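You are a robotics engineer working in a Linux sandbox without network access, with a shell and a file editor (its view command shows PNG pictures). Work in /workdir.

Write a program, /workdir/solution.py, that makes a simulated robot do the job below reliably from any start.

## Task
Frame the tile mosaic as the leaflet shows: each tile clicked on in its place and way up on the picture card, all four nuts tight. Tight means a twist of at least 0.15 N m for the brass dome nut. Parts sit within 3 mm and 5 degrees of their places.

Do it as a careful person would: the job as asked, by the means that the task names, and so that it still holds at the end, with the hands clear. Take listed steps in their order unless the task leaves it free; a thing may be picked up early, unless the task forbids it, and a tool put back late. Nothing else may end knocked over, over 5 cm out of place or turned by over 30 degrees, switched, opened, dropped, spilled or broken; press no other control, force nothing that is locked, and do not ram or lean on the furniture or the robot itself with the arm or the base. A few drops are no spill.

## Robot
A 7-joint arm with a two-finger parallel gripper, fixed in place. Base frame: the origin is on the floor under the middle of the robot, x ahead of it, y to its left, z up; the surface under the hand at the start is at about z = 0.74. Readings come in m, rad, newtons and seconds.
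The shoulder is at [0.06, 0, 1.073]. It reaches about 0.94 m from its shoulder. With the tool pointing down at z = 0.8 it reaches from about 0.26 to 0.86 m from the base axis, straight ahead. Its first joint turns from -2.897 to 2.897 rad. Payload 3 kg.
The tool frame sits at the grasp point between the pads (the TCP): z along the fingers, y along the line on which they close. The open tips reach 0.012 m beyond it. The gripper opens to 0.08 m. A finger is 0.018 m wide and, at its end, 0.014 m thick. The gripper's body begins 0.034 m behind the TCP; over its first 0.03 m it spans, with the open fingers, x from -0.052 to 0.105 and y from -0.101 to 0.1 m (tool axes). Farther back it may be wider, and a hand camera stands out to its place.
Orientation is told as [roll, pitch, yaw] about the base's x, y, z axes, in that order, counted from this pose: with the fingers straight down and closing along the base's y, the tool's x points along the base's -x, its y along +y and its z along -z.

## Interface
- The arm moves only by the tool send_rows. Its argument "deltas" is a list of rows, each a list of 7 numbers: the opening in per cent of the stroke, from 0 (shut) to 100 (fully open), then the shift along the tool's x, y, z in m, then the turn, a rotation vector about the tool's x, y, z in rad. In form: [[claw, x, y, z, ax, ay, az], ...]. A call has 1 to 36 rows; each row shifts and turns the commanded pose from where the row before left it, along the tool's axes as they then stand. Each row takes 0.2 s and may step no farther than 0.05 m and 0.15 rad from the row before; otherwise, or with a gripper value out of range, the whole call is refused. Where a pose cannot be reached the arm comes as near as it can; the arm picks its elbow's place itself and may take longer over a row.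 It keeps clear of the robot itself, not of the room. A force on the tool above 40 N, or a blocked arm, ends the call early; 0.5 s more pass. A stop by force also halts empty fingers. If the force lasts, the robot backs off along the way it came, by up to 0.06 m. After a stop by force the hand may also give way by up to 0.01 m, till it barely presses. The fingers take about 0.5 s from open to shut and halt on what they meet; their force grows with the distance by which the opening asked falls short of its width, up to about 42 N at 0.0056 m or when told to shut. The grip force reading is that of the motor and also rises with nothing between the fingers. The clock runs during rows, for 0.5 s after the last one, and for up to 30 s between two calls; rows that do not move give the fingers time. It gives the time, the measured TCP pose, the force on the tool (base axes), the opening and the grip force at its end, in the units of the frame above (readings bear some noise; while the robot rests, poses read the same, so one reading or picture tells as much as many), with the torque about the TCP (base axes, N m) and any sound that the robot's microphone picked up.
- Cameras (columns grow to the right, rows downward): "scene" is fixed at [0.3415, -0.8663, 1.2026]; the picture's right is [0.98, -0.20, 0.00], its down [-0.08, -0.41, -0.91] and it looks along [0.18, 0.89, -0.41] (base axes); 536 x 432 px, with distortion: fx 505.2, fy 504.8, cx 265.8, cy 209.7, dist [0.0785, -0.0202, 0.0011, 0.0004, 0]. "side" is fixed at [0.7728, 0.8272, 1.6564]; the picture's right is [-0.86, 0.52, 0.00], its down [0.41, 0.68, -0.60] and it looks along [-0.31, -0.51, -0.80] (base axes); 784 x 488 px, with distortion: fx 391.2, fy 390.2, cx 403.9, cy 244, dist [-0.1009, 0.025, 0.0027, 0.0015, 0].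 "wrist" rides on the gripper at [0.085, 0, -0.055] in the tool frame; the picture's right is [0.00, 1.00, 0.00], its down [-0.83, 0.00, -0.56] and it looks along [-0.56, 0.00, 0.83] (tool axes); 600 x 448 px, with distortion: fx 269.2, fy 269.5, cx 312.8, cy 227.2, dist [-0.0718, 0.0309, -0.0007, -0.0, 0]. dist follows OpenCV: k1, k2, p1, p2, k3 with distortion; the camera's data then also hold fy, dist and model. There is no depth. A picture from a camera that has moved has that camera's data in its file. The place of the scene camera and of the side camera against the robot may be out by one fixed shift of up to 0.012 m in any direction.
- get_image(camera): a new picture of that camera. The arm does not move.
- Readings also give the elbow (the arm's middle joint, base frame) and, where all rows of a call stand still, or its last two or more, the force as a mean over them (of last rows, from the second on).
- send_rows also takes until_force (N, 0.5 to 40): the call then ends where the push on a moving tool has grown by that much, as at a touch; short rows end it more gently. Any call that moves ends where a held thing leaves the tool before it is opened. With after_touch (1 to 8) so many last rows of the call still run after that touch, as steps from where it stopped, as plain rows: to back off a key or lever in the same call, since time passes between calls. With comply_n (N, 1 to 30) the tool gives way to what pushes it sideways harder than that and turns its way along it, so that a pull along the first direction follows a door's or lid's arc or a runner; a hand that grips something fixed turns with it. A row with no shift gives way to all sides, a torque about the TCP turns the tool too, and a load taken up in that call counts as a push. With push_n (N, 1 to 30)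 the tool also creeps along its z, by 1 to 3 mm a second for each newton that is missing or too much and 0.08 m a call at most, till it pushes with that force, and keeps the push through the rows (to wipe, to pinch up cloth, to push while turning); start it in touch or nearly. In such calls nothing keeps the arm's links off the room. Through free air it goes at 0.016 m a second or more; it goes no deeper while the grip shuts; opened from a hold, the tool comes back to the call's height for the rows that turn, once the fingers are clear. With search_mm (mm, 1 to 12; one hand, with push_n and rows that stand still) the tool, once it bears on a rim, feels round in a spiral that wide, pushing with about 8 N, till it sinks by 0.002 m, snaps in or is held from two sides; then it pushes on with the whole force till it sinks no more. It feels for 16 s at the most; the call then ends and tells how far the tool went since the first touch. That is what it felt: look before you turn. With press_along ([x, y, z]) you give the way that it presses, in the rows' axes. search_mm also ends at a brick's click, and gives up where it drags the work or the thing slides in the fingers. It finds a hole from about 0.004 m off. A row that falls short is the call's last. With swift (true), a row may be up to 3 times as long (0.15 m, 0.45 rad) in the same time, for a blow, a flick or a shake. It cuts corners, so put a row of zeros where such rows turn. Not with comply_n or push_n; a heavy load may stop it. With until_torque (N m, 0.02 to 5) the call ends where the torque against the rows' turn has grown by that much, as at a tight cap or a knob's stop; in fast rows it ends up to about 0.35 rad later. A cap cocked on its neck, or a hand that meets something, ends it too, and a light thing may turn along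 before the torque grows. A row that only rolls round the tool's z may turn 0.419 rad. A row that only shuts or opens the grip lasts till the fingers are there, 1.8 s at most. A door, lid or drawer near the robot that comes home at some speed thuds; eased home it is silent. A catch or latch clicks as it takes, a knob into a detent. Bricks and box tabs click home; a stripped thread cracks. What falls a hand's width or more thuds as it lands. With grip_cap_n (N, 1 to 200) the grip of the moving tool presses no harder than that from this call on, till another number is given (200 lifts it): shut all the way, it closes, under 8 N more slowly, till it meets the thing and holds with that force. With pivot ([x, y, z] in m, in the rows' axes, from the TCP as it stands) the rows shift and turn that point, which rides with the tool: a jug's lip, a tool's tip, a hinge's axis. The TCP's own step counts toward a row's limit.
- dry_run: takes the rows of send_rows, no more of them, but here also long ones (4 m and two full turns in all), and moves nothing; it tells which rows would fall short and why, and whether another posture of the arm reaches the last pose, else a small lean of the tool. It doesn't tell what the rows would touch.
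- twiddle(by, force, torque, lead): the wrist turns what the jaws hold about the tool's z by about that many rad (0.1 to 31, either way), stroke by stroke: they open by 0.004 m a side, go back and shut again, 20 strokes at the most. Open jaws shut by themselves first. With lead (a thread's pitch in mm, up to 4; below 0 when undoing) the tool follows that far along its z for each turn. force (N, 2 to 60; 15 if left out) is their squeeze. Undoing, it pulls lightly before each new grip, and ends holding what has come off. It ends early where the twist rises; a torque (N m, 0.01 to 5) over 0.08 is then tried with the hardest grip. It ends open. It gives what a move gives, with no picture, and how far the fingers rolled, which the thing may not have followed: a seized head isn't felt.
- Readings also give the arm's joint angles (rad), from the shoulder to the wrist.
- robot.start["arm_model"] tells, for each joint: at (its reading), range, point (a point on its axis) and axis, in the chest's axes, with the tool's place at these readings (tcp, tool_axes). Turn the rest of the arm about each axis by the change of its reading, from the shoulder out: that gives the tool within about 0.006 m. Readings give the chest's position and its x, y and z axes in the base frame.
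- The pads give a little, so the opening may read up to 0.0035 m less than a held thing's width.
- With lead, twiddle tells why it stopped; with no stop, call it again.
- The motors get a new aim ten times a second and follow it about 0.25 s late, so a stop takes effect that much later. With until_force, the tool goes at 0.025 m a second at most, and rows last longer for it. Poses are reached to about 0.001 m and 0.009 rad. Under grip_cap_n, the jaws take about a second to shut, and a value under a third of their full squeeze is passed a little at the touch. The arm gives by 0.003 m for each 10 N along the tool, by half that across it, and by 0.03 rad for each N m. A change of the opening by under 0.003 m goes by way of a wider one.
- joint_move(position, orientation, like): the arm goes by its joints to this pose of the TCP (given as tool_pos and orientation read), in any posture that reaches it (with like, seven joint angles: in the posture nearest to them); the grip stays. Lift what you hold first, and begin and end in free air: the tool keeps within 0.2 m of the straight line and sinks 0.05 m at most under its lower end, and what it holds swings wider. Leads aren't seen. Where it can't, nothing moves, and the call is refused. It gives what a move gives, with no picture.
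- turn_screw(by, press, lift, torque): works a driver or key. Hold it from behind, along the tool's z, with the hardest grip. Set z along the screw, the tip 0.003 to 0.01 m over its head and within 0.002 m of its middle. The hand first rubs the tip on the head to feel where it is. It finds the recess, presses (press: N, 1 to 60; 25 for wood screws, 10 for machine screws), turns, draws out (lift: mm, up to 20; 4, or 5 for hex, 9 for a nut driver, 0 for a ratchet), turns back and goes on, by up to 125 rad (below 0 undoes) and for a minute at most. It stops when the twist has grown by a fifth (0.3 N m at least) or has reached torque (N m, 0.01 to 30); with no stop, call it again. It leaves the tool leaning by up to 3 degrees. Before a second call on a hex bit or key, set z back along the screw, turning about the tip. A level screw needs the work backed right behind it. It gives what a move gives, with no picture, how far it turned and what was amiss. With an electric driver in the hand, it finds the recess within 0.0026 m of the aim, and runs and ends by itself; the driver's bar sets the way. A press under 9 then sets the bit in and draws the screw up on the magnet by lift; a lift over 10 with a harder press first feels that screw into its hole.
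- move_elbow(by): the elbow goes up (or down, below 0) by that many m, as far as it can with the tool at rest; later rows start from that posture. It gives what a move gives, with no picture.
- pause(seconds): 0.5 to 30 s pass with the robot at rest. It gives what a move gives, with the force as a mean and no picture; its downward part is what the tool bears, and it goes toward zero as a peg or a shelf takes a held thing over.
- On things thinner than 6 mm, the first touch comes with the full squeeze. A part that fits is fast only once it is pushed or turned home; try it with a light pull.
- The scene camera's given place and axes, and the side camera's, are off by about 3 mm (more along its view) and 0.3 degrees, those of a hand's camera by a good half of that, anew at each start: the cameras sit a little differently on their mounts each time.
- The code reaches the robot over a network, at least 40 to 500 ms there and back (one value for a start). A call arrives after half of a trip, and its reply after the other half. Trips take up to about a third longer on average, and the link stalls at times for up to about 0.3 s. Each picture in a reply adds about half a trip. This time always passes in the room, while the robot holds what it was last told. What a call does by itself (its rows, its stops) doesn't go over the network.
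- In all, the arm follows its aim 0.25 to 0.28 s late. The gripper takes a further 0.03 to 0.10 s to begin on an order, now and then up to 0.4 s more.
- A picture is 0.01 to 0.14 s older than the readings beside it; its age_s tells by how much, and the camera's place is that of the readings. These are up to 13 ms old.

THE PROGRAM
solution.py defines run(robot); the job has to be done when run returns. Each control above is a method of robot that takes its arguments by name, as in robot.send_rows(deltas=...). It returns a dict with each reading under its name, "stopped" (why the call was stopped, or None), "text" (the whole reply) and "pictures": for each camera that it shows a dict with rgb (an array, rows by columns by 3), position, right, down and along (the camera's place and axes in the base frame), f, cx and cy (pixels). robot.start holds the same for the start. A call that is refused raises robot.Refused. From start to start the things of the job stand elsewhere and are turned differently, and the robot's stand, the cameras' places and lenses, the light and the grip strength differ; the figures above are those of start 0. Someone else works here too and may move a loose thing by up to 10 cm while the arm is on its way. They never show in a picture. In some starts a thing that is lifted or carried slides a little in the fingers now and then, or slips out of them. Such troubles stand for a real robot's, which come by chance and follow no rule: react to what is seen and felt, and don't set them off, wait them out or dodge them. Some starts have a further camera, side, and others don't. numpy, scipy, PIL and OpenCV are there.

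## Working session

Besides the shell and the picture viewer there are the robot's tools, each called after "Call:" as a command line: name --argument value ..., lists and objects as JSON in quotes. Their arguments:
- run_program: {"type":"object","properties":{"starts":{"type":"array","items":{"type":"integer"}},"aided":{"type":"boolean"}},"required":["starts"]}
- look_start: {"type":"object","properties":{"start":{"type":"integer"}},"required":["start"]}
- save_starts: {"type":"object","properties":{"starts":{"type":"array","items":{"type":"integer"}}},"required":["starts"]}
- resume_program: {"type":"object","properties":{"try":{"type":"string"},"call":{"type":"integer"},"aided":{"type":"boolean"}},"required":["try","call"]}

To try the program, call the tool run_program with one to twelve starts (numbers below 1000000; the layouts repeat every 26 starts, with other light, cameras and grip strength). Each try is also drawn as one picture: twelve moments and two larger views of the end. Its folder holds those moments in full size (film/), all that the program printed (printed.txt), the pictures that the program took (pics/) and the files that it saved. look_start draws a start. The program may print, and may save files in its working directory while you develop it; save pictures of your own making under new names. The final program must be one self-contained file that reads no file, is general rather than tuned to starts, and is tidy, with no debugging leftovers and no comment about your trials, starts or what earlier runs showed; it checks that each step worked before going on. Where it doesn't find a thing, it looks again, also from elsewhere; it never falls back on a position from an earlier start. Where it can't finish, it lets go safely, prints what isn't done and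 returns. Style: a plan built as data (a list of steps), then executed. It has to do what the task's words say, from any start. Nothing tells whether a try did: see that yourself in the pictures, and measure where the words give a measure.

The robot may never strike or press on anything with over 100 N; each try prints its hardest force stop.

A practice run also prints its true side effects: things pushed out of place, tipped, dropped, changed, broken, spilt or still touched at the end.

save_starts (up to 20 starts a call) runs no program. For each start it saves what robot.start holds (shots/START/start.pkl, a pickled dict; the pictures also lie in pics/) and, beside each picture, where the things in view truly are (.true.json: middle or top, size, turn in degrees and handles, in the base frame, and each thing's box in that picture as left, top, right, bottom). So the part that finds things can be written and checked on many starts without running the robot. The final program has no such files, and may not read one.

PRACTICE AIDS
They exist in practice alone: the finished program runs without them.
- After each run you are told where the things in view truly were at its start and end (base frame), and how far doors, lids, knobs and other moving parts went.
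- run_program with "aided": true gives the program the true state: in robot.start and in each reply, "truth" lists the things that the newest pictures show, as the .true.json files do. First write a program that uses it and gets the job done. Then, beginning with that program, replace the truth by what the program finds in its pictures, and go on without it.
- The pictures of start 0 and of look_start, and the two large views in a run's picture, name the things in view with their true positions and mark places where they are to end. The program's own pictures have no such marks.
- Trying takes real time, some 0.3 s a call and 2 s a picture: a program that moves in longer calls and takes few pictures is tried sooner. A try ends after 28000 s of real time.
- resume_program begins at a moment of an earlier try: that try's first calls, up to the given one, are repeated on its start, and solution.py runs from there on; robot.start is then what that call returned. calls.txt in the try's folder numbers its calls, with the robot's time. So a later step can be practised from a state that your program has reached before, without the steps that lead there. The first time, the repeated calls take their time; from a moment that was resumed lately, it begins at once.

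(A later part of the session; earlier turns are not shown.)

```bash
cd /workdir && cat src/e_bench.py src/f_grasp.py
```

```text
# ---------------------------------------------------------------- the work place

class Bench:
    """What is known of the table: the board, the parts on and beside it, the bare places and the stands behind."""
    XS, YS = span(0.72, CELL), span(0.4, CELL)
    STAND_SLOPE, STAND_HEIGHT = 0.44, 0.29

    def __init__(self, board):
        self.frame = flat_pose(*board[:3, 3], yaw_of(board))    # stays as it is; its y points away from the robot
        self.board = board
        self.fitted = {}                                        # place -> part, in the board's frame
        self.loose = []
        self.matcher = None
        self.bare = np.zeros((len(self.YS), len(self.XS)), bool)
        self.table = self.bare.copy()
        self.stand_foot = np.full(len(self.XS), 0.125)

    def board_solid(self):
        """The board with all that is on it, in its own frame."""
        blocks = [((0, 0, BOARD_SIZE[2] / 2), BOARD_SIZE)]
        blocks += [((x, y, STUD_TOP / 2), (STUD_SIDE, STUD_SIDE, STUD_TOP)) for x, y in STUDS]
        blocks += [((x, y, BOLT_TOP / 2), (0.006, 0.006, BOLT_TOP)) for x, y in BOLTS]
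        return ([(pose(centre), np.array(size) / 2) for centre, size in blocks]
                + [block for part in self.fitted.values() for block in part.solid()])

    def solid(self, without=None):
        """All that a finger might meet, but for the table and the stands."""
        cleats = (pose((0, 0, 0.005)), np.array([BOARD_SIZE[0] / 2 + 0.014, BOARD_SIZE[1] / 2 + 0.014, 0.005]))
        return ([(self.board @ frame, half) for frame, half in [cleats, *self.board_solid()]]
                + [block for part in self.loose if part is not without for block in part.solid()])

    def board_edges(self):
        tiles = {place.cell: part for place, part in self.fitted.items() if place.kind is TILE}
        return np.vstack([BOARD_EDGES] + [moved_edges(tiles[cell].pose, TILE.edges) if cell in tiles
                                          else moved_edges(pose((x, y, SEAT_HEIGHT)), STUD_EDGES)
                                          for cell, (x, y) in enumerate(STUDS)])

    def measure_board(self, views, spread=(0.002, 0.002, 0, 0, 0, 0.01), reaches=(0.003, 0.0015, 0.001), held=None):
        """Fit the board anew, for it has play in its jig; returns the share of its edges that the views confirm."""
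        solid = self.board_solid() + (held.moved(inverse(self.board)).solid() if held else [])
        change, support = fit_edges(views, self.board_edges(), lambda x, view: inverse(view.camera) @ self.board @ nudge(x),
                                    spread, reaches, solid)
        if support > 0.4:
            self.board = self.board @ nudge(change)
        return support

    def stand_clearance(self, points):
        """How far the points stay in front of the leaflet and the card, which lean away from the board."""
        x, y, z = apply(inverse(self.frame), points).T
        gap = np.interp(x, self.XS, self.stand_foot) + self.STAND_SLOPE * z - y
        return np.maximum(gap, z - self.STAND_HEIGHT).min()

    def resample(self, view, height):
        """The view laid on a level raster: colours, tints against the table's, and what is in sight."""
        rgb, seen = view.colours(plane(self.frame, self.XS, self.YS, height), CELL)
        x, y = np.meshgrid(np.abs(self.XS), self.YS)
        table = seen & (x < 0.55) & (y > -0.24) & (y < 0.125) & ((x > 0.215) | (y < -0.115))
        tints = tint(rgb)
        return rgb, tints - np.median(tints[table] if table.any() else tints[seen], axis=0), seen

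    def cells(self, points):
        """Rows and columns of points in the raster."""
        x, y, _ = apply(inverse(self.frame), points).T
        return tuple(np.clip(np.round((values - axis[0]) / CELL).astype(int), 0, len(axis) - 1)
                     for values, axis in ((y, self.YS), (x, self.XS)))

    def map_table(self, views):
        """Note where the table shows bare, and where the stands rise from it."""
        for view in views:
            _, tints, seen = self.resample(view, 0)
            self.bare |= seen & (np.abs(box_mean(tints, 3) - (0, 0.05, -0.1)) < (0.07, 0.1, 0.5)).all(-1)
        _, labels, sizes, _ = cv2.connectedComponentsWithStats(cv2.morphologyEx(np.uint8(self.bare), cv2.MORPH_OPEN, disc(2)))
        table = (labels > 0) & (sizes[labels, cv2.CC_STAT_AREA] * CELL ** 2 > 0.015)
        stands = cv2.morphologyEx(np.uint8(~table & (self.YS > 0.12)[:, None]), cv2.MORPH_OPEN, np.ones((39, 21), np.uint8))
        on_table = table[(self.YS > -0.2) & (self.YS < 0.12)].mean(0) > 0.1
        foot = np.where(stands.any(0) & (on_table | (np.abs(self.XS) < 0.4)), self.YS[stands.argmax(0)], self.YS[-1])
        self.stand_foot = cv2.erode(foot[None], np.ones((1, 15), np.uint8))[0]
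        self.table |= table

    def spot_parts(self, view):
        """Rough poses of the parts that the view shows, as if they lay on the table."""
        rgb, tints, seen = self.resample(view, TILE_HEIGHT)
        seen = seen & (self.YS[:, None] < self.stand_foot)
        eye = apply(inverse(self.frame), view.camera[:3, 3])

        def lying(kind, height, row, column, yaw, *more):
            spot = np.array([self.XS[0] + CELL * column, self.YS[0] + CELL * row, TILE_HEIGHT])
            x, y, _ = eye + (spot - eye) * (eye[2] - height) / (eye[2] - TILE_HEIGHT)
            return Part(kind, self.frame @ flat_pose(x, y, 0, yaw), *more)

        return ([lying(TILE, TILE_HEIGHT, *tile) for tile in self.matcher.spot(rgb, cv2.erode(np.uint8(seen), disc(11)) > 0)]
                + [lying(kind, 0.012, *rail) for kind, *rail in spot_rails(tints, seen)]
                + [lying(NUT, 0.008, row, column, 0, score)
                   for row, column, score in spot_nuts(tints, cv2.erode(np.uint8(seen), disc(6)))])

    def lacking(self, kind):
        """How many parts of this kind are neither on the board nor known to lie about."""
        return kind.count - sum(part.kind is kind for part in [*self.fitted.values(), *self.loose])

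    def take_stock(self, views):
        """Add to the loose parts those that the views show, where their edges bear them out and nothing else is."""
        spotted = [(part, view) for view in views for part in self.spot_parts(view)]
        for part, view in sorted(spotted, key=lambda pair: (KINDS.index(pair[0].kind), -pair[0].quality)):
            known = [other.cell for other in [*self.fitted.values(), *self.loose] if other.kind is TILE]
            core = part.moved(pose((0, 0, 0.006))).footprint(-0.008)
            if not self.lacking(part.kind) or part.cell in known or distance_to(self.solid(), core).min() < 0.001:
                continue
            found = measure([view], part, reaches=(0.006, 0.004, 0.002, 0.001))
            if found.quality > max(0.3, {TILE: 2.2 - 2 * part.quality, NUT: 0.5}.get(part.kind, 1.1 - part.quality)):
                self.loose.append(found)
                under = np.zeros(self.table.shape, np.uint8)
                under[self.cells(found.footprint())] = 1
                self.table |= cv2.dilate(under, disc(9)) > 0

    def has_room(self, part):
        """Whether the part could lie there, well on the table and clear of everything else."""
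        around = part.moved(pose((0, 0, 0.006))).footprint(0.022)
        return (self.table[self.cells(around)].mean() > 0.97 and self.stand_clearance(around) > 0.02
                and distance_to(self.solid(), around).min() > 0.005)


# ---------------------------------------------------------------- choosing grips

HOVER = 0.075       # height above a grip from which the part is looked at
CARRY = 0.062       # height of a carried part's underside above the table


@dataclass
class Grasp:
    """A way to set the fingers on a part, with the seat on the board that it suits or the stroke that rakes the part."""
    tool: np.ndarray
    opening: float
    cost: float
    seat: np.ndarray = None
    stroke: np.ndarray = None


def finger_room(solid, tool, opening):
    """How far each finger, with its side of the gripper's body, stays from the solid."""
    inner = opening / 2
    finger = np.vstack([lattice(span(FINGER_WIDTH / 2, 0.0045), inner + np.linspace(0, FINGER_THICKNESS, 3), [TIP, 0.002]),
                        lattice(span(0.011, 0.011), [inner + 0.026], [-0.024]),
                        lattice([-0.05, 0.05], np.linspace(0, 0.1, 6), [-0.034])])
    near = [(frame, half) for frame, half in solid if apart(frame, tool) < 0.13 + half.max()]
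    return distance_to(near, apply(tool, [finger, finger * (1, -1, 1)])).min(1)


def shortfall(room, wanted):
    return 100 * np.maximum(wanted - room, 0).sum()


def sides(kind):
    """The turns, from a part's own axes, at which it shows the jaws the same width."""
    count = {TILE: 4, NUT: 18}.get(kind, 2)
    return np.arange(count) * 2 * np.pi / count


def by_tips(tips, yaw, lean):
    return hand_pose(tips, yaw, lean) @ pose((0, 0, -TIP))


def grips_on(part, leans, skews):
    """Poses of the tool on the part, each with the width across the jaws and how awkward it is."""
    kind = part.kind
    offsets = {TILE: span(0.014, 0.007), NUT: [0], SHORT_RAIL: span(0.04, 0.02), LONG_RAIL: span(0.08, 0.02)}[kind]
    for turn, offset, depth, lean, skew in itertools.product(sides(kind), offsets, kind.grip_depths, leans,
                                                             skews if kind is TILE else [0]):
        height = max(kind.size[2] - depth, 0.002 + FINGER_WIDTH / 2 * np.sin(lean))
        tips = apply(part.pose @ flat_pose(0, 0, 0, turn + skew), (offset, 0, height))
        width = kind.size[1] / np.cos(skew) + (FINGER_WIDTH + 2 * abs(offset)) * np.tan(abs(skew))
        cost = 2 * lean + 3 * abs(skew) + 2 * abs(offset) / kind.size[0] + 60 * (kind.grip_depths[0] - depth)
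        yield by_tips(tips, yaw_of(part.pose) + turn + skew, lean), width, cost


def usable(bench, tool):
    """Whether the hand can come down to this pose from above, clear of the stands."""
    return in_reach(tool) and in_reach(raised(tool, HOVER)) and bench.stand_clearance(apply(tool, HAND)) > 0.003


def takings(bench, solid, part, leans=(0,), skews=(0,)):
    """The ways to take the part for which there is reach and room beside the solid."""
    for tool, width, cost in grips_on(part, leans, skews):
        if usable(bench, tool):
            cost += shortfall(bench.stand_clearance(apply(tool, HAND)), 0.015) + shortfall(reach_left(tool), 0.014)
            for slack, price in ((0.018, 0), (0.008, 0.25)):
                room = finger_room(solid, tool, width + slack).min() if width + slack <= STROKE else 0
                if room > 0.001:
                    yield Grasp(tool, width + slack, cost + price + shortfall(room, 0.006))
                if room > 0.006:
                    break


def grasp_to_fit(bench, part, place, hand):
    """The best upright grip that serves to put the part in its place, or None."""
    turns = [0] if part.kind is TILE else sides(part.kind)
    solid = [(bench.board @ frame, half) for frame, half in bench.board_solid()]
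    options = []
    for grasp, turn in itertools.product(takings(bench, bench.solid(without=part), part), turns):
        seat = place.seat @ flat_pose(0, 0, 0, turn)
        tool = bench.board @ seat @ inverse(part.pose) @ grasp.tool
        if in_reach(tool) and in_reach(raised(tool, CARRY)):
            room = 1.0 if part.kind is NUT else finger_room(solid, tool, part.kind.size[1] + LEAST_OPENING / 2)
            cost = (grasp.cost + shortfall(room, 0.006) + shortfall(bench.stand_clearance(apply(tool, HAND)), 0.012)
                    + 0.03 * abs(roll_of(grasp.tool) - roll_of(hand))
                    + part.kind.size[0] * abs(roll_of(tool) - roll_of(grasp.tool)))
            options.append(Grasp(grasp.tool, grasp.opening, cost, seat))
    return min(options, key=lambda grasp: grasp.cost, default=None)


def grasp_to_fetch(bench, part):
    """The least awkward grip on a part that has to be moved before it can be fitted, or None."""
    options = takings(bench, bench.solid(without=part), part, (0, 0.15, 0.3, 0.45, 0.58, 0.7), span(0.4, 0.2))
    return min(options, key=lambda grasp: grasp.cost, default=None)


def way_to_rake(bench, part):
    """How the fingers, set down behind a part that cannot be gripped, can draw it into the open; or None."""
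    solid = bench.solid(without=part)
    opening = min(0.07, 0.4 * part.kind.size[0])
    for length, lean, turn, side in itertools.product((0.025, 0.05, 0.08), (0, -0.25, 0.25), sides(part.kind), (1, -1)):
        frame = part.pose @ flat_pose(0, 0, 0, turn)
        behind = part.kind.size[1] / 2 + FINGER_WIDTH / 2 + 0.005
        tool = by_tips(apply(frame, (0, -behind, 0.005)), yaw_of(frame) + side * np.pi / 2, lean)
        shifts = [pose(frame[:3, 1] * distance) for distance in np.linspace(0.005, length, 6)]
        swept = np.vstack([part.moved(raised(shift, 0.006)).footprint() for shift in shifts])
        if (usable(bench, tool) and usable(bench, shifts[-1] @ tool) and distance_to(solid, swept).min() > 0.004
                and bench.table[bench.cells(part.moved(shifts[-1]).footprint(0.01))].mean() > 0.9
                and all(finger_room(solid, shift @ tool, opening).min() > 0.002 for shift in [np.eye(4), *shifts])
                and any(grasp.cost < 0.5 for grasp in takings(bench, solid, part.moved(shifts[-1])))):
            return Grasp(tool, opening, length, stroke=frame[:3, 1] * (length + 0.005))
    return None


def spot_to_lay(bench, held, hand):
    """A free place nearby, within easy reach, for the part that the hand holds: the part's pose there, or None."""
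    now = hand @ held.pose
    spots = apply(bench.frame, lattice(span(0.58, 0.02), span(0.26, 0.02), [0]))
    ranges = np.linalg.norm(spots[:, :2] - SHOULDER[:2], axis=1)
    spots = spots[(ranges > 0.27) & (ranges < 0.72) & bench.table[bench.cells(spots)]]
    for spot in spots[np.argsort(np.linalg.norm(spots - now[:3, 3], axis=1))]:
        swing = bearing(spot) - bearing(now[:3, 3])
        for turn in (0, wrap(yaw_of(bench.frame) - yaw_of(now), np.pi)) if held.kind in RAILS else (swing,):
            laid = flat_pose(*spot, yaw_of(now) + turn)
            tool = laid @ inverse(held.pose)
            if (usable(bench, tool) and bench.has_room(Part(held.kind, laid))
                    and finger_room(bench.solid(), tool, held.kind.size[1] + 0.02).min() > 0.005):
                return laid
    return None


def widest_stroke(bench, point):
    """The rolls of the upright hand at this point between which it can turn within reach and clear of the stands."""
    rolls = np.arange(ROLL_RANGE[0] + 0.3, ROLL_RANGE[1] - 0.3, 0.05)
    tools = [hand_pose(point, bearing(point) + roll) for roll in rolls]
    clearance = np.array([bench.stand_clearance(apply(tool, HAND)) if in_reach(tool) else -1 for tool in tools])
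    free = clearance >= min(0.008, np.sort(clearance)[-16])
    runs = np.split(np.flatnonzero(free), np.flatnonzero(np.diff(np.flatnonzero(free)) > 1) + 1)
    return rolls[max(runs, key=len)[[0, -1]]]


def easiest_press(bench, point, hand):
    """The upright pose at this point, within reach and clear of the stands, that the hand has to roll least for."""
    tools = [hand_pose(point, yaw) for yaw in yaw_of(bench.frame) + np.arange(8) * np.pi / 4]
    return min(tools, key=lambda tool: 0.1 * abs(roll_of(tool) - roll_of(hand)) + shortfall(reach_left(tool), 0.02)
               + shortfall(bench.stand_clearance(apply(tool, HAND)), 0.025))
```

```bash
cd /workdir && cat src/g_job.py src/h_plan.py src/z_dev.py
```

```text
# ---------------------------------------------------------------- the job

SIGHT = unit(np.array([0, -0.15, 1]))       # the camera's ray midway between the picture's top and the fingers
IN_HAND = {TILE: (0.001, 0.0005, 0.001, 0.002, 0.02, 0.003), NUT: (0.001, 0.0005, 0.001, 0, 0, 0),
           SHORT_RAIL: (0.001, 0.0005, 0.001, 0.002, 0.02, 0.01), LONG_RAIL: (0.001, 0.0005, 0.001, 0.002, 0.02, 0.01)}


class Job:
    """The steps of the plan. Each checks its own result and raises Trouble where that is not as it should be."""

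    def __init__(self, robot):
        self.arm, self.eye = Arm(robot), Eye()
        self.bench = None
        self.held = None        # the part in the hand, with its pose in the tool's frame
        self.tight = set()      # places of the nuts that are tight

    # ------------------------------------------------------------ getting about and looking

    def travel(self, goal):
        """Go to a pose above the parts, by a way that keeps the hand and its load clear of the stands."""
        self.arm.unwind()
        start = self.arm.tool
        load = np.vstack([HAND, self.held.footprint()]) if self.held else HAND
        ways = [[goal]]
        for back, up in ((0.06, 0), (0.12, 0), (0.12, 0.1), (0.2, 0.2)) if self.bench else ():
            shift = pose(self.bench.frame[:3, :3] @ (0, -back, up))
            ways += [[shift @ start, goal], [shift @ goal, goal], [shift @ start, shift @ goal, goal]]

        def clearance(way):
            poses = [step for a, b in zip([start, *way], way) for step in route(a, b)]
            if not all(in_reach(via) for via in way[:-1]):
                return -1.0
            return min(0.015, self.bench.stand_clearance(np.vstack([apply(step, load) for step in poses])))

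        self.arm.move(*(max(ways, key=clearance) if self.bench else ways[0]), rest=3)

    def look(self, tool=None):
        if tool is not None:
            self.travel(tool)
        return self.eye.view(self.arm.picture(), self.arm.reading)

    def viewpoint(self, target, distance, yaw, steepest=0.5):
        """The pose from which the camera looks at the target as steeply as reach and room allow, or None."""
        for lean in np.arange(steepest, -0.7, -0.1):
            turned = hand_pose((0, 0, 0), yaw, lean)
            tool = pose(target - apply(turned @ CAMERA, distance * SIGHT)) @ turned
            if (in_reach(tool, 0.02) and apply(tool, HAND)[:, 2].min() > TABLE_GUESS + 0.12
                    and (not self.bench or self.bench.stand_clearance(apply(tool, HAND)) > 0.03)):
                return tool
        return None

    def looks(self, *aims):
        """A view from each of the viewpoints that can be had, taken only as it is asked for."""
        for aim in aims:
            tool = self.viewpoint(*aim)
            if tool is not None:
                yield self.look(tool)

    def spot_aim(self, x, y, distance, roll=0.0, steepest=0.5, z=0.0):
        """What viewpoint takes, for a point given in the bench's frame."""
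        target = apply(self.bench.frame, (x, y, z))
        return target, distance, bearing(target) + roll, steepest

    # ------------------------------------------------------------ getting to know the table

    def find_board(self):
        first = 0.7 * bearing(self.arm.tool[:3, 3])
        aims = [((SHOULDER[0] + r * np.cos(angle), r * np.sin(angle), TABLE_GUESS), 0.49, angle, 0.35)
                for r in (0.53, 0.68) for angle in (first, 0.7, 0.0, -0.7, -1.4, 1.4)]
        for view in self.looks(*aims):
            board = spot_board(view)
            if board is not None:
                bench = Bench(board)
                if bench.measure_board([view], (0.006, 0.006, 0.006, 0, 0, 0.03), (0.006, 0.004, 0.003, 0.0015, 0.001)) > 0.55:
                    self.bench = Bench(bench.board)
                    return
        raise Trouble("the board is nowhere to be seen")

    def calibrate(self):
        """Find the camera's true mount and the board's pose together, from views all round the board."""
        bench = self.bench
        views = list(self.looks(self.spot_aim(0, -0.02, 0.24, np.pi, 0.35), self.spot_aim(0, -0.02, 0.26, np.pi / 2, 0.1),
                                self.spot_aim(0, -0.02, 0.24, 0, 0.1), self.spot_aim(0, 0, 0.3, 0, -0.4),
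                                self.spot_aim(0, -0.02, 0.28, -1.3, -0.3)))

        def fit(board):
            change, support = fit_edges(views, bench.board_edges(),
                                        lambda x, view: inverse(view.tool @ CAMERA @ nudge(x[6:])) @ board @ nudge(x),
                                        [0.004] * 3 + [0.0003, 0.0003, 0.01] + [0.002] * 3 + [0.004] * 3,
                                        (0.005, 0.003, 0.002, 0.0015, 0.001, 0.001))
            return support, board @ nudge(change), CAMERA @ nudge(change[6:])

        support, board, mount = max((fit(guess) for guess in [bench.board, *map(spot_board, views)] if guess is not None),
                                    key=lambda result: result[0])
        print("calib", len(views), support)
        if len(views) < 4 or support < 0.6:
            raise Trouble("the views of the board do not agree")
        self.eye.mount = mount
        self.bench = Bench(board)
        self.bench.map_table(views)

    def read_picture_card(self):
        ahead = yaw_of(self.bench.frame) + np.pi / 2
        aims = [(apply(self.bench.frame, (x, 0.2, 0.09)), distance, ahead, lean)
                for distance, lean in ((0.3, -0.45), (0.36, -0.25)) for x in (0.19, 0.3, 0.05, -0.2)]
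        for view in self.looks(*aims):
            cells = read_card(view)
            if cells:
                self.bench.matcher = TileMatcher(cells)
                return
        raise Trouble("the picture card cannot be read")

    def survey(self):
        """Find all loose parts anew; while some are lacking, look from further places."""
        bench = self.bench
        side = 1 if apply(inverse(bench.frame), self.arm.tool[:3, 3])[0] > 0 else -1
        views = list(self.looks(*(self.spot_aim(side * x, y, 0.45) for x, y in ((0.44, 0), (0, -0.12), (-0.44, 0)))))
        bench.loose = []
        bench.map_table(views)
        bench.take_stock(views)
        further = self.looks(*(self.spot_aim(side * x, y, 0.36, roll, 0.3) for roll in (1.3, -1.3)
                               for x, y in ((-0.42, -0.08), (0, -0.1), (0.42, -0.08))))
        while any(bench.lacking(kind) for kind in KINDS) and (view := next(further, None)):
            bench.take_stock([view])

    # ------------------------------------------------------------ taking and laying down

    def reach_down(self, part, grasp):
        """Look closely at the part, for it may have been moved, and set the open fingers down as the grasp says."""
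        arm, bench = self.arm, self.bench
        others = [other for other in bench.loose if other is not part and apart(other.pose, part.pose) < 0.3]
        views = []
        arm.claw = 100.0
        if part.kind in RAILS:
            across = min((yaw_of(part.pose) + side * np.pi / 2 for side in (1, -1)),
                         key=lambda yaw: abs(wrap(yaw - bearing(part.middle()))))
            views += self.looks((part.middle(), 0.07 + part.kind.size[0] / 2, across, 0.4))
        views.append(self.look(raised(grasp.tool, HOVER)))
        found = measure(views, part, others=others, reaches=(0.007, 0.004, 0.002, 0.001))
        if measure(views[-1:], found, others=others, reaches=(0.001,)).quality < 0.5 or (
                part.kind is TILE and bench.matcher.contradicts(views[-1], found)):
            bench.loose = []
            raise Trouble(f"the {part.kind.name} does not lie as it did")
        tool = found.pose @ inverse(part.pose) @ grasp.tool
        part.pose = found.pose
        arm.claw = 100 * grasp.opening / STROKE
        arm.settle(raised(tool, 0.024), within=0.001)
        if arm.sink(arm.tool[2, 3] - tool[2, 3], 0.003, 6):
            bench.loose = []
            raise Trouble(f"a finger met something beside the {part.kind.name}")

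    def rake(self, part, grasp):
        """Draw the part along the table with the sides of the fingers."""
        arm = self.arm
        self.reach_down(part, grasp)
        blocked = arm.follow(route(arm.tool, pose(grasp.stroke) @ arm.tool, 0.004), until_force=8)
        self.bench.loose = []
        arm.move(pose(-0.003 * unit(grasp.stroke)) @ arm.tool, raised(arm.tool, HOVER), step=0.02)
        if blocked:
            raise Trouble(f"the {part.kind.name} does not slide")

    def take(self, part, grasp):
        """Grip the part and lift it."""
        arm, bench = self.arm, self.bench
        self.reach_down(part, grasp)
        arm.grip(GENTLE_GRIP)
        if abs(arm.width - part.kind.size[1] + 0.0005) > 0.003:
            bench.loose = []
            raise Trouble(f"the jaws shut to {arm.width:.3f} m, not on the {part.kind.name}")
        if part.kind in RAILS:
            arm.grip(FULL_GRIP)
        bench.loose.remove(part)
        self.held = Part(part.kind, self.centred(part), cell=part.cell)
        arm.move(raised(arm.tool, 0.01), raised(arm.tool, CARRY), rest=0, step=0.015)

    def centred(self, part):
        """The pose, in the tool's frame, that the part has once the jaws have drawn it to their middle."""
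        tool = self.arm.tool
        level = flat_pose(*tool[:3, 3], hand_angles(tool)[0])
        lying = inverse(level) @ part.pose
        yaw = yaw_of(lying) - wrap(yaw_of(lying), np.pi / 2) * (part.kind is not NUT)
        return inverse(tool) @ level @ flat_pose(lying[0, 3], 0, lying[2, 3], yaw)

    def measure_held(self, view):
        """Measure how the part sits in the jaws, for it may have slid; tells whether the view bears that out."""
        kind = self.held.kind
        jaws = pose(self.held.pose[:3, 3])
        solid = Part(kind, np.eye(4)).solid() if kind in RAILS else ()

        def fit(start, reaches):
            def placed(change):
                return jaws @ start @ nudge(change) @ inverse(jaws) @ self.held.pose
            change, support = fit_edges([view], kind.edges, lambda x, view: inverse(self.eye.mount) @ placed(x),
                                        IN_HAND[kind], reaches, solid)
            return Part(kind, placed(change), support, self.held.cell)

        best = fit(np.eye(4), (0.001, 0.0007, 0.0005))
        first = best.quality
        if best.quality < 0.8:
            slid = max((fit(pose((x, 0, z), (0, tip, 0)), (0.003, 0.002, 0.001, 0.0005))
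                        for x, z, tip in lattice([0, -0.004, 0.004], [0, 0.004], [0] if kind is NUT else [0, -0.12, 0.12])),
                       key=lambda part: part.quality)
            best = slid if slid.quality > best.quality + 0.1 else best
        change = inverse(jaws) @ best.pose @ inverse(self.held.pose) @ jaws
        print("held", kind.name, change[:3, 3] * 1e3, turn_of(change) * 1e3, round(first, 2), round(best.quality, 2))
        if best.quality > 0.45:
            self.held = best
        return best.quality > 0.45

    def let_go(self):
        """Open the jaws as far as there is room, and draw them up clear of everything."""
        arm = self.arm
        roomy = finger_room(self.bench.solid(), arm.tool, arm.width + 0.01).min() > 0.002
        arm.set_jaws(arm.width + (0.01 if roomy else LEAST_OPENING))
        self.held = None
        arm.move(raised(arm.tool, 0.016), raised(arm.tool, HOVER), rest=3, step=0.01)

    def lay_aside(self):
        """Lay the held part on a free place where it can be taken upright."""
        arm, bench = self.arm, self.bench
        laid = spot_to_lay(bench, self.held, arm.tool)
        if laid is None:
            raise Trouble(f"there is no room to lay the {self.held.kind.name} down")
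        known = self.measure_held(self.look(raised(laid @ inverse(self.held.pose), CARRY)))
        held, gap = self.held, 0.008 if known else 0.03
        arm.move(raised(laid @ inverse(held.pose), gap), step=0.02)
        arm.sink(gap + 0.008, 0.0012, 3)
        self.let_go()
        bench.loose = bench.loose + [Part(held.kind, laid, cell=held.cell)] if known else []

    # ------------------------------------------------------------ fitting

    def bring(self, place):
        """Take a part for the place, by way of a nearer spot if need be. Returns the seat that suits the grip."""
        bench = self.bench
        for _ in range(4):
            if not any(place.takes(part) for part in bench.loose):
                self.survey()
            parts = [part for part in bench.loose if place.takes(part)]
            if not parts:
                raise Trouble(f"no {place.kind.name} for it is to be found")
            options = ([(grasp, part) for part in parts if (grasp := grasp_to_fit(bench, part, place, self.arm.tool))]
                       or [(grasp, part) for part in parts if (grasp := grasp_to_fetch(bench, part))]
                       or [(grasp, part) for part in parts if (grasp := way_to_rake(bench, part))])
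            if not options:
                bench.loose = []
                raise Trouble(f"the {place.kind.name} cannot be gripped where it lies")
            grasp, part = min(options, key=lambda pair: pair[0].cost + apart(pair[1].pose, bench.board @ place.seat))
            print("grasp", place.name, grasp.seat is not None, round(grasp.cost, 2), grasp.tool[:3, 3], hand_angles(grasp.tool), grasp.opening)
            if grasp.stroke is not None:
                self.rake(part, grasp)
                continue
            self.take(part, grasp)
            if grasp.seat is not None:
                return grasp.seat
            self.lay_aside()
        raise Trouble(f"no grip on the {place.kind.name} serves to fit it")

    def line_up(self, seat):
        """Look at the held part and the board; returns the pose of the tool that puts the part in its seat."""
        bench, name = self.bench, self.held.kind.name
        view = self.look()
        if not self.measure_held(view):
            raise Trouble(f"the {name} does not show in the jaws as it should")
        support = bench.measure_board([view], held=self.held.moved(view.tool))
        print("board", round(support, 2), (inverse(bench.frame) @ bench.board)[:3, 3] * 1e3, yaw_of(inverse(bench.frame) @ bench.board) * 1e3)
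        goal = bench.board @ seat @ inverse(self.held.pose)
        if np.abs(hand_angles(goal)[1:]).max() > 0.12:
            raise Trouble(f"the {name} has turned in the jaws")
        return goal

    def set_on(self, seat, lead):
        """Carry the held part over the seat and lower it until it clicks or is down; where it sticks, look and feel."""
        arm, kind = self.arm, self.held.kind
        self.travel(raised(self.bench.board @ seat @ inverse(self.held.pose), CARRY - seat[2, 3]))
        goal, clicks = self.line_up(seat), arm.clicks
        for action in ("align", "lower", "look", "feel", "lower", "look", "align", "lower", "feel"):
            if action == "look":
                goal = self.line_up(seat)
            if action == "align" or (action == "look" and apart(arm.tool, goal) > 0.0025):
                if arm.tool[2, 3] < goal[2, 3] + lead + 0.002:
                    arm.rise(goal[2, 3] + lead + 0.003 - arm.tool[2, 3])
                arm.settle(raised(goal, lead + 0.003))
            if action == "feel" and arm.tool[2, 3] < goal[2, 3] + lead + 0.001:
                arm.follow([], rest=3, push_n=6, search_mm=4)
            elif action != "look":
                arm.sink(arm.tool[2, 3] - goal[2, 3] + 0.003, 0.0012, 6)
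            print("left", action, (arm.tool[:3, 3] - goal[:3, 3]) * 1e3)
            if abs(arm.width - kind.size[1]) > 0.004:
                raise Trouble(f"the {kind.name} has left the jaws")
            if arm.tool[2, 3] - goal[2, 3] < 0.0018 or (kind is TILE and arm.clicks > clicks):
                return
        raise Trouble(f"the {kind.name} does not go down into its place")

    def sits_right(self, place, views):
        """Whether one of the views shows the part that is noted for the place, sitting there the right way up."""
        bench = self.bench
        others = [part.moved(bench.board) for other, part in bench.fitted.items() if other is not place]
        part = bench.fitted[place].moved(bench.board)
        for view in views:
            found = measure([view], part, (0.001, 0.001, 0.001, 0.01, 0.01, 0.01), others, (0.002, 0.0015, 0.001))
            miss = inverse(part.pose) @ found.pose
            print("confirm", place.name, round(found.quality, 2), miss[:3, 3] * 1e3, turn_of(miss) * 1e3)
            if (found.quality > 0.5 and np.linalg.norm(miss[:3, 3]) < 0.003 and np.linalg.norm(turn_of(miss)) < 0.06
                    and not (part.kind is TILE and bench.matcher.contradicts(view, found))):
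                return True
        return False

    def views_of(self, point):
        """Views of a point on the board, the first from where the hand is; each measures the board anew."""
        x, y, z = point
        for view in itertools.chain([self.look()], self.looks(*(self.spot_aim(x, y, 0.2, roll, 0.2, z) for roll in (0, 1.5, 3)))):
            self.bench.measure_board([view])
            yield view

    def confirm(self, place, seat):
        """Note the part as fitted if it shows in its seat."""
        bench = self.bench
        bench.fitted[place] = Part(place.kind, seat, cell=place.cell)
        if not self.sits_right(place, self.views_of(seat[:3, 3])):
            del bench.fitted[place]
            raise Trouble(f"the {place.kind.name} does not sit right")

    def put_on(self, place):
        """Bring a part and leave it in its place; a nut stands on the end of its thread."""
        seat = raised(self.bring(place), THREAD_LENGTH if place.kind is NUT else 0)
        self.set_on(seat, place.lead)
        self.let_go()
        self.confirm(place, seat)
        self.press_tiles()

    def press_tiles(self):
        """While a tile has not clicked or has sprung off, press on the tiles with the finger tips, the nearest first."""
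        arm, bench = self.arm, self.bench
        tiles = sorted((bench.board @ place.seat for place in bench.fitted if place.kind is TILE),
                       key=lambda seat: apart(seat, arm.tool))
        for seat in tiles:
            if arm.clicks >= len(tiles):
                break
            print("press", arm.clicks, len(tiles))
            touch = easiest_press(bench, apply(seat, (0, 0, TILE_HEIGHT + TIP)), arm.tool)
            arm.claw = 0.0
            self.travel(raised(touch, 0.035))
            arm.move(raised(touch, 0.005), step=0.015)
            arm.sink(0.012, 0.001, 9)
            arm.rise(0.035, 0.02)
        arm.clicks = len(tiles)

    def turn_nut(self, axis, grip, torque, most):
        """Screw the nut on stroke by stroke, by so many radians at most; tells whether the twist rose to the torque."""
        arm = self.arm
        low, high = widest_stroke(self.bench, axis)
        while most > 0:
            arm.roll(roll_of(arm.tool) - high, 0.4)
            arm.settle(hand_pose(axis, bearing(axis) + high), within=0.001)
            arm.grip(GENTLE_GRIP)
            if abs(arm.width - NUT.size[1]) > 0.003:
                raise Trouble("the jaws do not find the nut on its bolt")
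            if grip != GENTLE_GRIP:
                arm.grip(grip)
            stroke = min(high - low, most)
            stopped = arm.roll(stroke, 0.3 if grip == GENTLE_GRIP else 0.15, until_torque=torque)
            arm.set_jaws(NUT.size[1] + 0.008)
            most -= stroke
            if stopped and "torque" in stopped:
                return True
        return False

    def tighten(self, place):
        """Run the nut down with a gentle grip, then draw it tight with the hardest."""
        arm, bench = self.arm, self.bench
        axis = apply(bench.board @ place.seat, (0, 0, TIP + 0.003))
        over = hand_pose(axis, bearing(axis) + np.clip(roll_of(arm.tool), *widest_stroke(bench, axis)))
        arm.claw = 100 * (NUT.size[1] + 0.008) / STROKE
        self.travel(raised(over, 0.045))
        arm.settle(raised(over, 0.024), within=0.001)
        if arm.sink(arm.tool[2, 3] - axis[2], 0.003, 6) and arm.tool[2, 3] > axis[2] + 0.003:
            raise Trouble("a finger met the nut")
        self.turn_nut(axis, GENTLE_GRIP, 0.1, 48)
        tight = self.turn_nut(axis, FULL_GRIP, 0.2, 20)
        if tight:
            self.turn_nut(axis, FULL_GRIP, 0.3, 1.5)
        arm.move(raised(arm.tool, HOVER), rest=3, step=0.02)
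        self.confirm(place, place.seat)
        if not tight:
            raise Trouble("the nut does not come tight")
        self.tight.add(place)

    def inspect(self):
        """Draw the hand back and look the whole mosaic over."""
        bench = self.bench
        self.press_tiles()
        views = list(self.looks(*(self.spot_aim(x, -0.02, 0.28, 0, 0.2) for x in (-0.1, 0.1))))
        bench.measure_board(views)
        for place in list(bench.fitted):
            if not self.sits_right(place, views):
                self.confirm(place, bench.fitted[place].pose)

    def recover(self):
        """Come back to a state from which any step can begin: the hand empty and above the parts."""
        arm = self.arm
        if self.held and abs(arm.width - self.held.kind.size[1]) > 0.005:
            self.held = None
        if not self.held and arm.claw == 0:
            arm.set_jaws(arm.width + 0.006)
        if self.bench and arm.tool[2, 3] < self.bench.frame[2, 3] + HOVER:
            arm.rise(self.bench.frame[2, 3] + HOVER + 0.012 - arm.tool[2, 3])
        if self.held:
            self.lay_aside()
        arm.claw = 100.0


# ---------------------------------------------------------------- the plan

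ATTEMPTS = 4


def build_plan():
    """The steps in the leaflet's order, each as (what it does, the method of Job, its arguments)."""
    rail_z, nut_z = BOARD_SIZE[2], BOARD_SIZE[2] + RAIL_HEIGHT
    # Every other tile of the bottom row goes first, so that the fingers have room beside as many as may be.
    tiles = [Place(f"tile {cell % 5 + 1} of the {'bottom' if cell > 4 else 'top'} row", TILE,
                   flat_pose(*STUDS[cell], SEAT_HEIGHT), STUD_TOP - SEAT_HEIGHT, cell)
             for cell in (0, 1, 2, 3, 4, 5, 7, 9, 6, 8)]
    rails = [Place(f"the {name} rail", LONG_RAIL, flat_pose(0, y, rail_z), BOLT_TOP - rail_z)
             for name, y in (("top", BOLT_Y), ("bottom", -BOLT_Y))]
    rails += [Place(f"the {name} rail", SHORT_RAIL, flat_pose(x, 0, rail_z, np.pi / 2), BOLT_TOP - rail_z - RAIL_HEIGHT / 2)
              for name, x in (("left", -BOLT_X), ("right", BOLT_X))]
    nuts = [Place(f"the {'top' if y > 0 else 'bottom'} {'right' if x > 0 else 'left'} nut", NUT,
                  flat_pose(x, y, nut_z), BOLT_TOP - nut_z - THREAD_LENGTH) for x, y in BOLTS]
    return [("find the board", Job.find_board, ()),
            ("calibrate the camera", Job.calibrate, ()),
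            ("read the picture card", Job.read_picture_card, ()),
            ("find the parts", Job.survey, ()),
            *[(f"click on {place.name}", Job.put_on, (place,)) for place in tiles],
            *[(f"lay {place.name}", Job.put_on, (place,)) for place in rails],
            *[(f"{verb} {place.name}", action, (place,)) for place in nuts
              for verb, action in (("put on", Job.put_on), ("tighten", Job.tighten))],
            ("look the mosaic over", Job.inspect, ())]


def attempt(job, step):
    """Carry out one step, starting it afresh after trouble; tells whether it got done."""
    what, action, arguments = step
    for _ in range(ATTEMPTS):
        try:
            job.recover()
            action(job, *arguments)
            return True
        except Trouble as trouble:
            print(f"! {what}: {trouble}")
    return False


def run(robot):
    job, plan = Job(robot), build_plan()
    while plan and attempt(job, plan[0]):
        plan.pop(0)
    attempt(job, ("put the hand away", lambda job: None, ()))
    print("! Not done: " + "; ".join(what for what, _, _ in plan) if plan else "! The mosaic is framed.")


# ================= dev hooks
import gzip, sys, pickle, time, traceback
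np.set_printoptions(precision=4, suppress=True, linewidth=220)
_LOG = []
def _short(k, a):
    d = dict(a)
    if 'deltas' in d:
        r = np.array(d.pop('deltas')); d['n'] = len(r); d['claw'] = round(r[-1, 0] * .8, 1); d['sum'] = np.round(r[:, 1:4].sum(0) * 1e3, 1)
    return k[:4] + ' ' + ' '.join(f'{x}={y}' for x, y in d.items())
class Rec:
    def __init__(s, robot):
        s.r = robot; s.start = robot.start; s.Refused = robot.Refused; s.n = 0
        _LOG.append(('start', {}, s.strip(robot.start)))
    def strip(s, r):
        r = dict(r); r['pictures'] = {k: {a: b for a, b in v.items() if a != 'rgb'} for k, v in r.get('pictures', {}).items()}; return r
    def __getattr__(s, k):
        def f(**a):
            l = getattr(s.r, k)(**a); s.n += 1
            _LOG.append((k, a, s.strip(l)))
            if 'tool_pos' in l:
                ex = {k: v for k, v in l.items() if k not in ['stopped', 'text', 't', 'tool_pos', 'orientation', 'force', 'moment', 'width', 'grip_force', 'joint angles', 'elbow', "joints allow a turn about the tool's z of", 'chest position', 'chest axes', 'pictures', 'truth', 'arm_model', 'stops so far', 'mean force'] and not k.startswith('stopped')}
                print(f'  [{s.n}]', _short(k, a), '| t', l['t'], l['tool_pos'], l['orientation'], 'F', l.get('mean force', l['force']), 'M', l['moment'], 'w', l['width'], (l['stopped'] or '')[:90], ex or '')
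            else:
                print(f'  [{s.n}]', k)
                for t in l.get('truth', []):
                    if t.get('tilt', 0) > 4: print('  TILT', t['name'], t['centre'], t['yaw'], t['tilt'])
            return l
        return f
def devrun(robot, fn):
    out = sys.stdout; sys.stdout = open('log.txt', 'w'); t = time.time()
    try: fn(Rec(robot))
    except Exception: traceback.print_exc(file=sys.stdout); out.write(traceback.format_exc()[-600:])
    finally:
        print('real', time.time() - t); sys.stdout.close(); sys.stdout = out; pickle.dump(_LOG, open('rec.pkl', 'wb'))
        for line in open('log.txt'):
            if line.startswith('!'): out.write(line[:200])
_attempt = attempt
def snapshot(job, what):
    b = job.bench; plain = lambda p: (p.kind.name, p.pose, p.cell)
    pickle.dump(dict(what=what, eye=vars(job.eye), clicks=job.arm.clicks, claw=job.arm.claw, tight=[p.name for p in job.tight], matcher=job.bench.matcher.cells,
                     bench={k: v for k, v in vars(b).items() if isinstance(v, np.ndarray)}, loose=[plain(p) for p in b.loose],
                     fitted={k.name: plain(p) for k, p in b.fitted.items()}), gzip.open(f'state_{job.arm.robot.n}.pkz', 'wb'))
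def attempt(job, step):
    print('STEP', step[0], job.arm.robot.n)
    if job.bench and job.bench.matcher: snapshot(job, step[0])
    return _attempt(job, step)
_init = TileMatcher.__init__
def _keep(s, cells): _init(s, cells); s.cells = cells
TileMatcher.__init__ = _keep
def restore(robot, path):
    s = pickle.load(gzip.open(path)); job = Job(robot); plan = build_plan(); vars(job.eye).update(s['eye'])
    kinds = {k.name: k for k in KINDS}; places = {st[2][0].name: st[2][0] for st in plan if st[2]}
    b = job.bench = Bench(s['bench']['frame']); vars(b).update(s['bench']); b.matcher = TileMatcher(s['matcher'])
    b.loose = [Part(kinds[k], p, 1, c) for k, p, c in s['loose']]
    b.fitted = {places[n]: Part(kinds[k], p, 1, c) for n, (k, p, c) in s['fitted'].items()}
    job.tight = {places[n] for n in s['tight']}; job.arm.clicks = s['clicks']; job.arm.claw = s['claw']
    return job, plan[[st[0] for st in plan].index(s['what']):]
_run = run
def run(robot): devrun(robot, _run)
```

```bash
cd /workdir; cat drops.py ex21.py replay.py lg.sh pic.py; ls runs | tail -50; ls
```

```text
from core import *
from replay import load
import glob,gzip,pickle
def state(path):
    s=pickle.load(gzip.open(path)); eye=Eye(); vars(eye).update(s['eye'])
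    kinds={k.name:k for k in KINDS}; places={st[2][0].name:st[2][0] for st in build_plan() if st[2]}
    b=Bench(s['bench']['frame']); vars(b).update(s['bench']); b.matcher=TileMatcher(s['matcher'])
    b.loose=[Part(kinds[k],p,1,c) for k,p,c in s['loose']]
    b.fitted={places[n]:Part(kinds[k],p,1,c) for n,(k,p,c) in s['fitted'].items()}
    return eye,b,places
NAMES=['red','orange','yellow','green','teal','purple','pink','white','blue','black']
def drops(pattern='runs/016_start*'):
    for d in sorted(glob.glob(pattern)):
        L=None
        for l in open(d+'/log.txt'):
            if l.startswith('DROP'):
                L=L or load(d); f=l.split(); n0,n1=int(f[1]),int(f[2]); eye,b,places=state(f'{d}/state_{n0}.pkz'); place=places[' '.join(f[3:-3])]
                views=[eye.view(L[n][2]['pictures']['wrist'],L[n-1][2]) for n in range(n0,n1+1) if 'wrist' in L[n][2]['pictures']]
                at=apply(b.frame,(float(f[-2]),float(f[-1]),0))
                key=NAMES[place.cell] if place.kind is TILE else place.kind.name.split()[0]
                T=[t for t in L[n1][2]['truth'] if key in t['name']]
                t=min(T,key=lambda t:np.linalg.norm(t['centre']-at),default=None)
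                yield f'{d[-7:]}:{n0}',b,place,views,at,t
if __name__=='__main__':
    ims=[]
    for name,b,place,views,at,t in drops():
        print(len(ims),name,place.kind.name,place.cell,len(views),None if t is None else (np.round(apply(inverse(b.frame),t['centre'])*1e3).tolist(),t['tilt'],'moved',round(np.hypot(*(t['centre']-at)[:2])*1e3)))
        c=np.array(t['centre']) if t else at+(0,0,.02); v=views[1]; x,y=v.project(c); h=130 if place.kind in RAILS else 60
        im=cv2.resize(cv2.getRectSubPix(np.uint8(v.rgb),(2*h,2*h),(float(x),float(y))),(170,170),interpolation=cv2.INTER_CUBIC)
        cv2.putText(im,str(len(ims)),(3,14),0,.5,(255,255,0)); ims.append(im)
    while len(ims)%7: ims.append(ims[0]*0)
    cv2.imwrite('v/a.png',np.vstack([np.hstack(ims[i:i+7]) for i in range(0,len(ims),7)])[...,::-1])
import os
def fn(robot):
    job,plan=Job(robot),build_plan(); arm=job.arm
    key=round(robot.start['tool_pos'][0]*1e4); rng=np.random.default_rng(key)
    k=0
    while True:
        try: os.mkdir(f'/workdir/v/lock{k}'); break
        except FileExistsError: k+=1
    mode=['nut','rail','nut','rail','tile','tile','short','tile'][k%8]
    first={'tile':4+[3,3,3,3,3,5,0,6][k%8],'rail':14,'short':16,'nut':18}[mode]
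    print('! mode',mode)
    for st in plan[:first]:
        if not attempt(job,st): return
    todo=[st for st in plan[first:] if st[1] is Job.put_on]
    todo={'tile':todo[:14-first],'rail':todo[1:3]+todo[4:6],'short':todo[:4],'nut':todo}[mode]
    for st in todo:
        place=st[2][0]
        try:
            job.recover(); seat=job.bring(place); b=job.bench
            goal=raised(b.board@seat@inverse(job.held.pose),CARRY-seat[2,3]); arm.unwind()
            poses=route(arm.tool,goal)
            over=[i for i,p in enumerate(poses) if (np.abs(apply(inverse(b.board),p[:3,3])[:2])<(.215,.115)).all()] or [len(poses)-1]
            i=rng.choice(over)
            rows=[]; n=max(i,1)
            f=arm.call
            def call(c,deltas,**o):
                for r in deltas[-2:]: r[0]=min(100,(job.held.kind.size[1]+.012)/.0008)
                return f(c,deltas=deltas,**o)
            arm.call=call; arm.follow((poses+[poses[-1]]*2)[:n+2]); del arm.call
            job.held=None; arm.claw=100.; snapshot(job,st[0]); n0=robot.n
            x,y,_=apply(inverse(b.frame),arm.tool[:3,3])
            arm.rise(.03,.03)
            views=list(job.looks(*(job.spot_aim(x,y,.32 if place.kind is LONG_RAIL else .24,r,.2,.02) for r in (-1.5,0,1.5,3))))
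            print('DROP',n0,robot.n,place.name,place.cell,round(x,3),round(y,3))
        except Trouble as t: print('!',t)
def run(robot): devrun(robot,fn)
import glob, pickle, cv2, numpy as np
def load(d):
    L=pickle.load(open(d+'/rec.pkl','rb'))
    files=iter(sorted(glob.glob(d+'/pics/*_wrist.png'),key=lambda f:int(f.split('/')[-1].split('_')[0])))
    for n,(k,a,r) in enumerate(L):
        if 'wrist' in r['pictures']: p=r['pictures']['wrist']; p['file']=next(files); p['rgb']=cv2.imread(p['file'])[...,::-1].copy()
    return L
def views(d,eye):
    out={}
    for n,(k,a,r) in enumerate(load(d)):
        if 'tool_pos' in r: last=r
        if 'wrist' in r['pictures']: out[n]=eye.view(r['pictures']['wrist'],last)
    return out
class End(BaseException): pass
class Replay:
    class Refused(Exception): pass
    def __init__(s,d,stop=None): s.L=load(d); s.start=s.L[0][2]; s.n=0; s.stop=stop
    def __getattr__(s,k):
        def f(**a):
            s.n+=1
            if s.n>=len(s.L) or s.L[s.n][0]!=k or s.n==s.stop: raise End(f'at {s.n}: wanted {k}')
            return s.L[s.n][2]
        return f
#!/bin/bash
# lg.sh run from to : compact log between calls
awk -v a=$2 -v b=$3 '/^  \[/{n=substr($1,2)+0} n>=a&&n<=b' runs/$1/log.txt | grep -v 'get_image' | sed 's/stopped in row/STOP/; s/the force on the tool changed by as much as was asked.*/force/; s/; the commanded.*//; s/^  //; s/send //; s/, / /g' | cut -c1-${4:-230}
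import sys,cv2,numpy as np
from replay import load
# pic.py run:call[:x0,y0,x1,y1] ... -> v/a.png
ims=[];C={}
for a in sys.argv[1:]:
    f=a.split(':'); L=C.setdefault(f[0],None) or load('runs/'+f[0]); C[f[0]]=L; n=int(f[1])
    while 'wrist' not in L[n][2]['pictures']: n+=1
    im=L[n][2]['pictures']['wrist']['rgb'][...,::-1].copy()
    if len(f)>2: x0,y0,x1,y1=map(int,f[2].split(',')); im=cv2.resize(im[y0:y1,x0:x1],(600,448),interpolation=cv2.INTER_CUBIC)
    cv2.putText(im,f'{f[0][-7:]}:{n}',(5,15),0,.5,(0,255,255)); ims.append(im)
if len(ims)%2 and len(ims)>1: ims.append(ims[0]*0)
cv2.imwrite('v/a.png',np.vstack([np.hstack(ims[i:i+2]) for i in range(0,len(ims),2)]))
003_start0
004_start0
005_start0
006_start0
007_start1
007_start15
007_start17
007_start18
007_start2
007_start5
008_start0
009_start26
009_start27
010_start28
010_start29
010_start30
010_start31
010_start33
010_start35
010_start37
010_start40
010_start41
010_start44
010_start46
010_start49
011_start26
012_start26
013_start26
014_start53
014_start55
014_start56
014_start57
014_start59
014_start61
014_start72
014_start75
015_start0
016_start10
016_start2
016_start53
016_start56
016_start59
016_start6
016_start61
016_start8
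017_start56
018_start8
ba.py
cal.pkl
core.py
core011.py
dbg.py
drops.py
ex20.py
ex21.py
ex22.py
ex_head.py
lg.sh
lib.py
mk.sh
montage.py
pic.py
pics
q0.pkl
replay.py
runs
s011.pkl
shots
solution.py
src
start0
t1.py
t10.py
t11.py
t12.py
t2.py
t20.py
t21.py
t3.py
t4.py
t5.py
t6.py
t7.py
t8.py
t9.py
truth.py
v
x1.py
x2.py
x3.py
```

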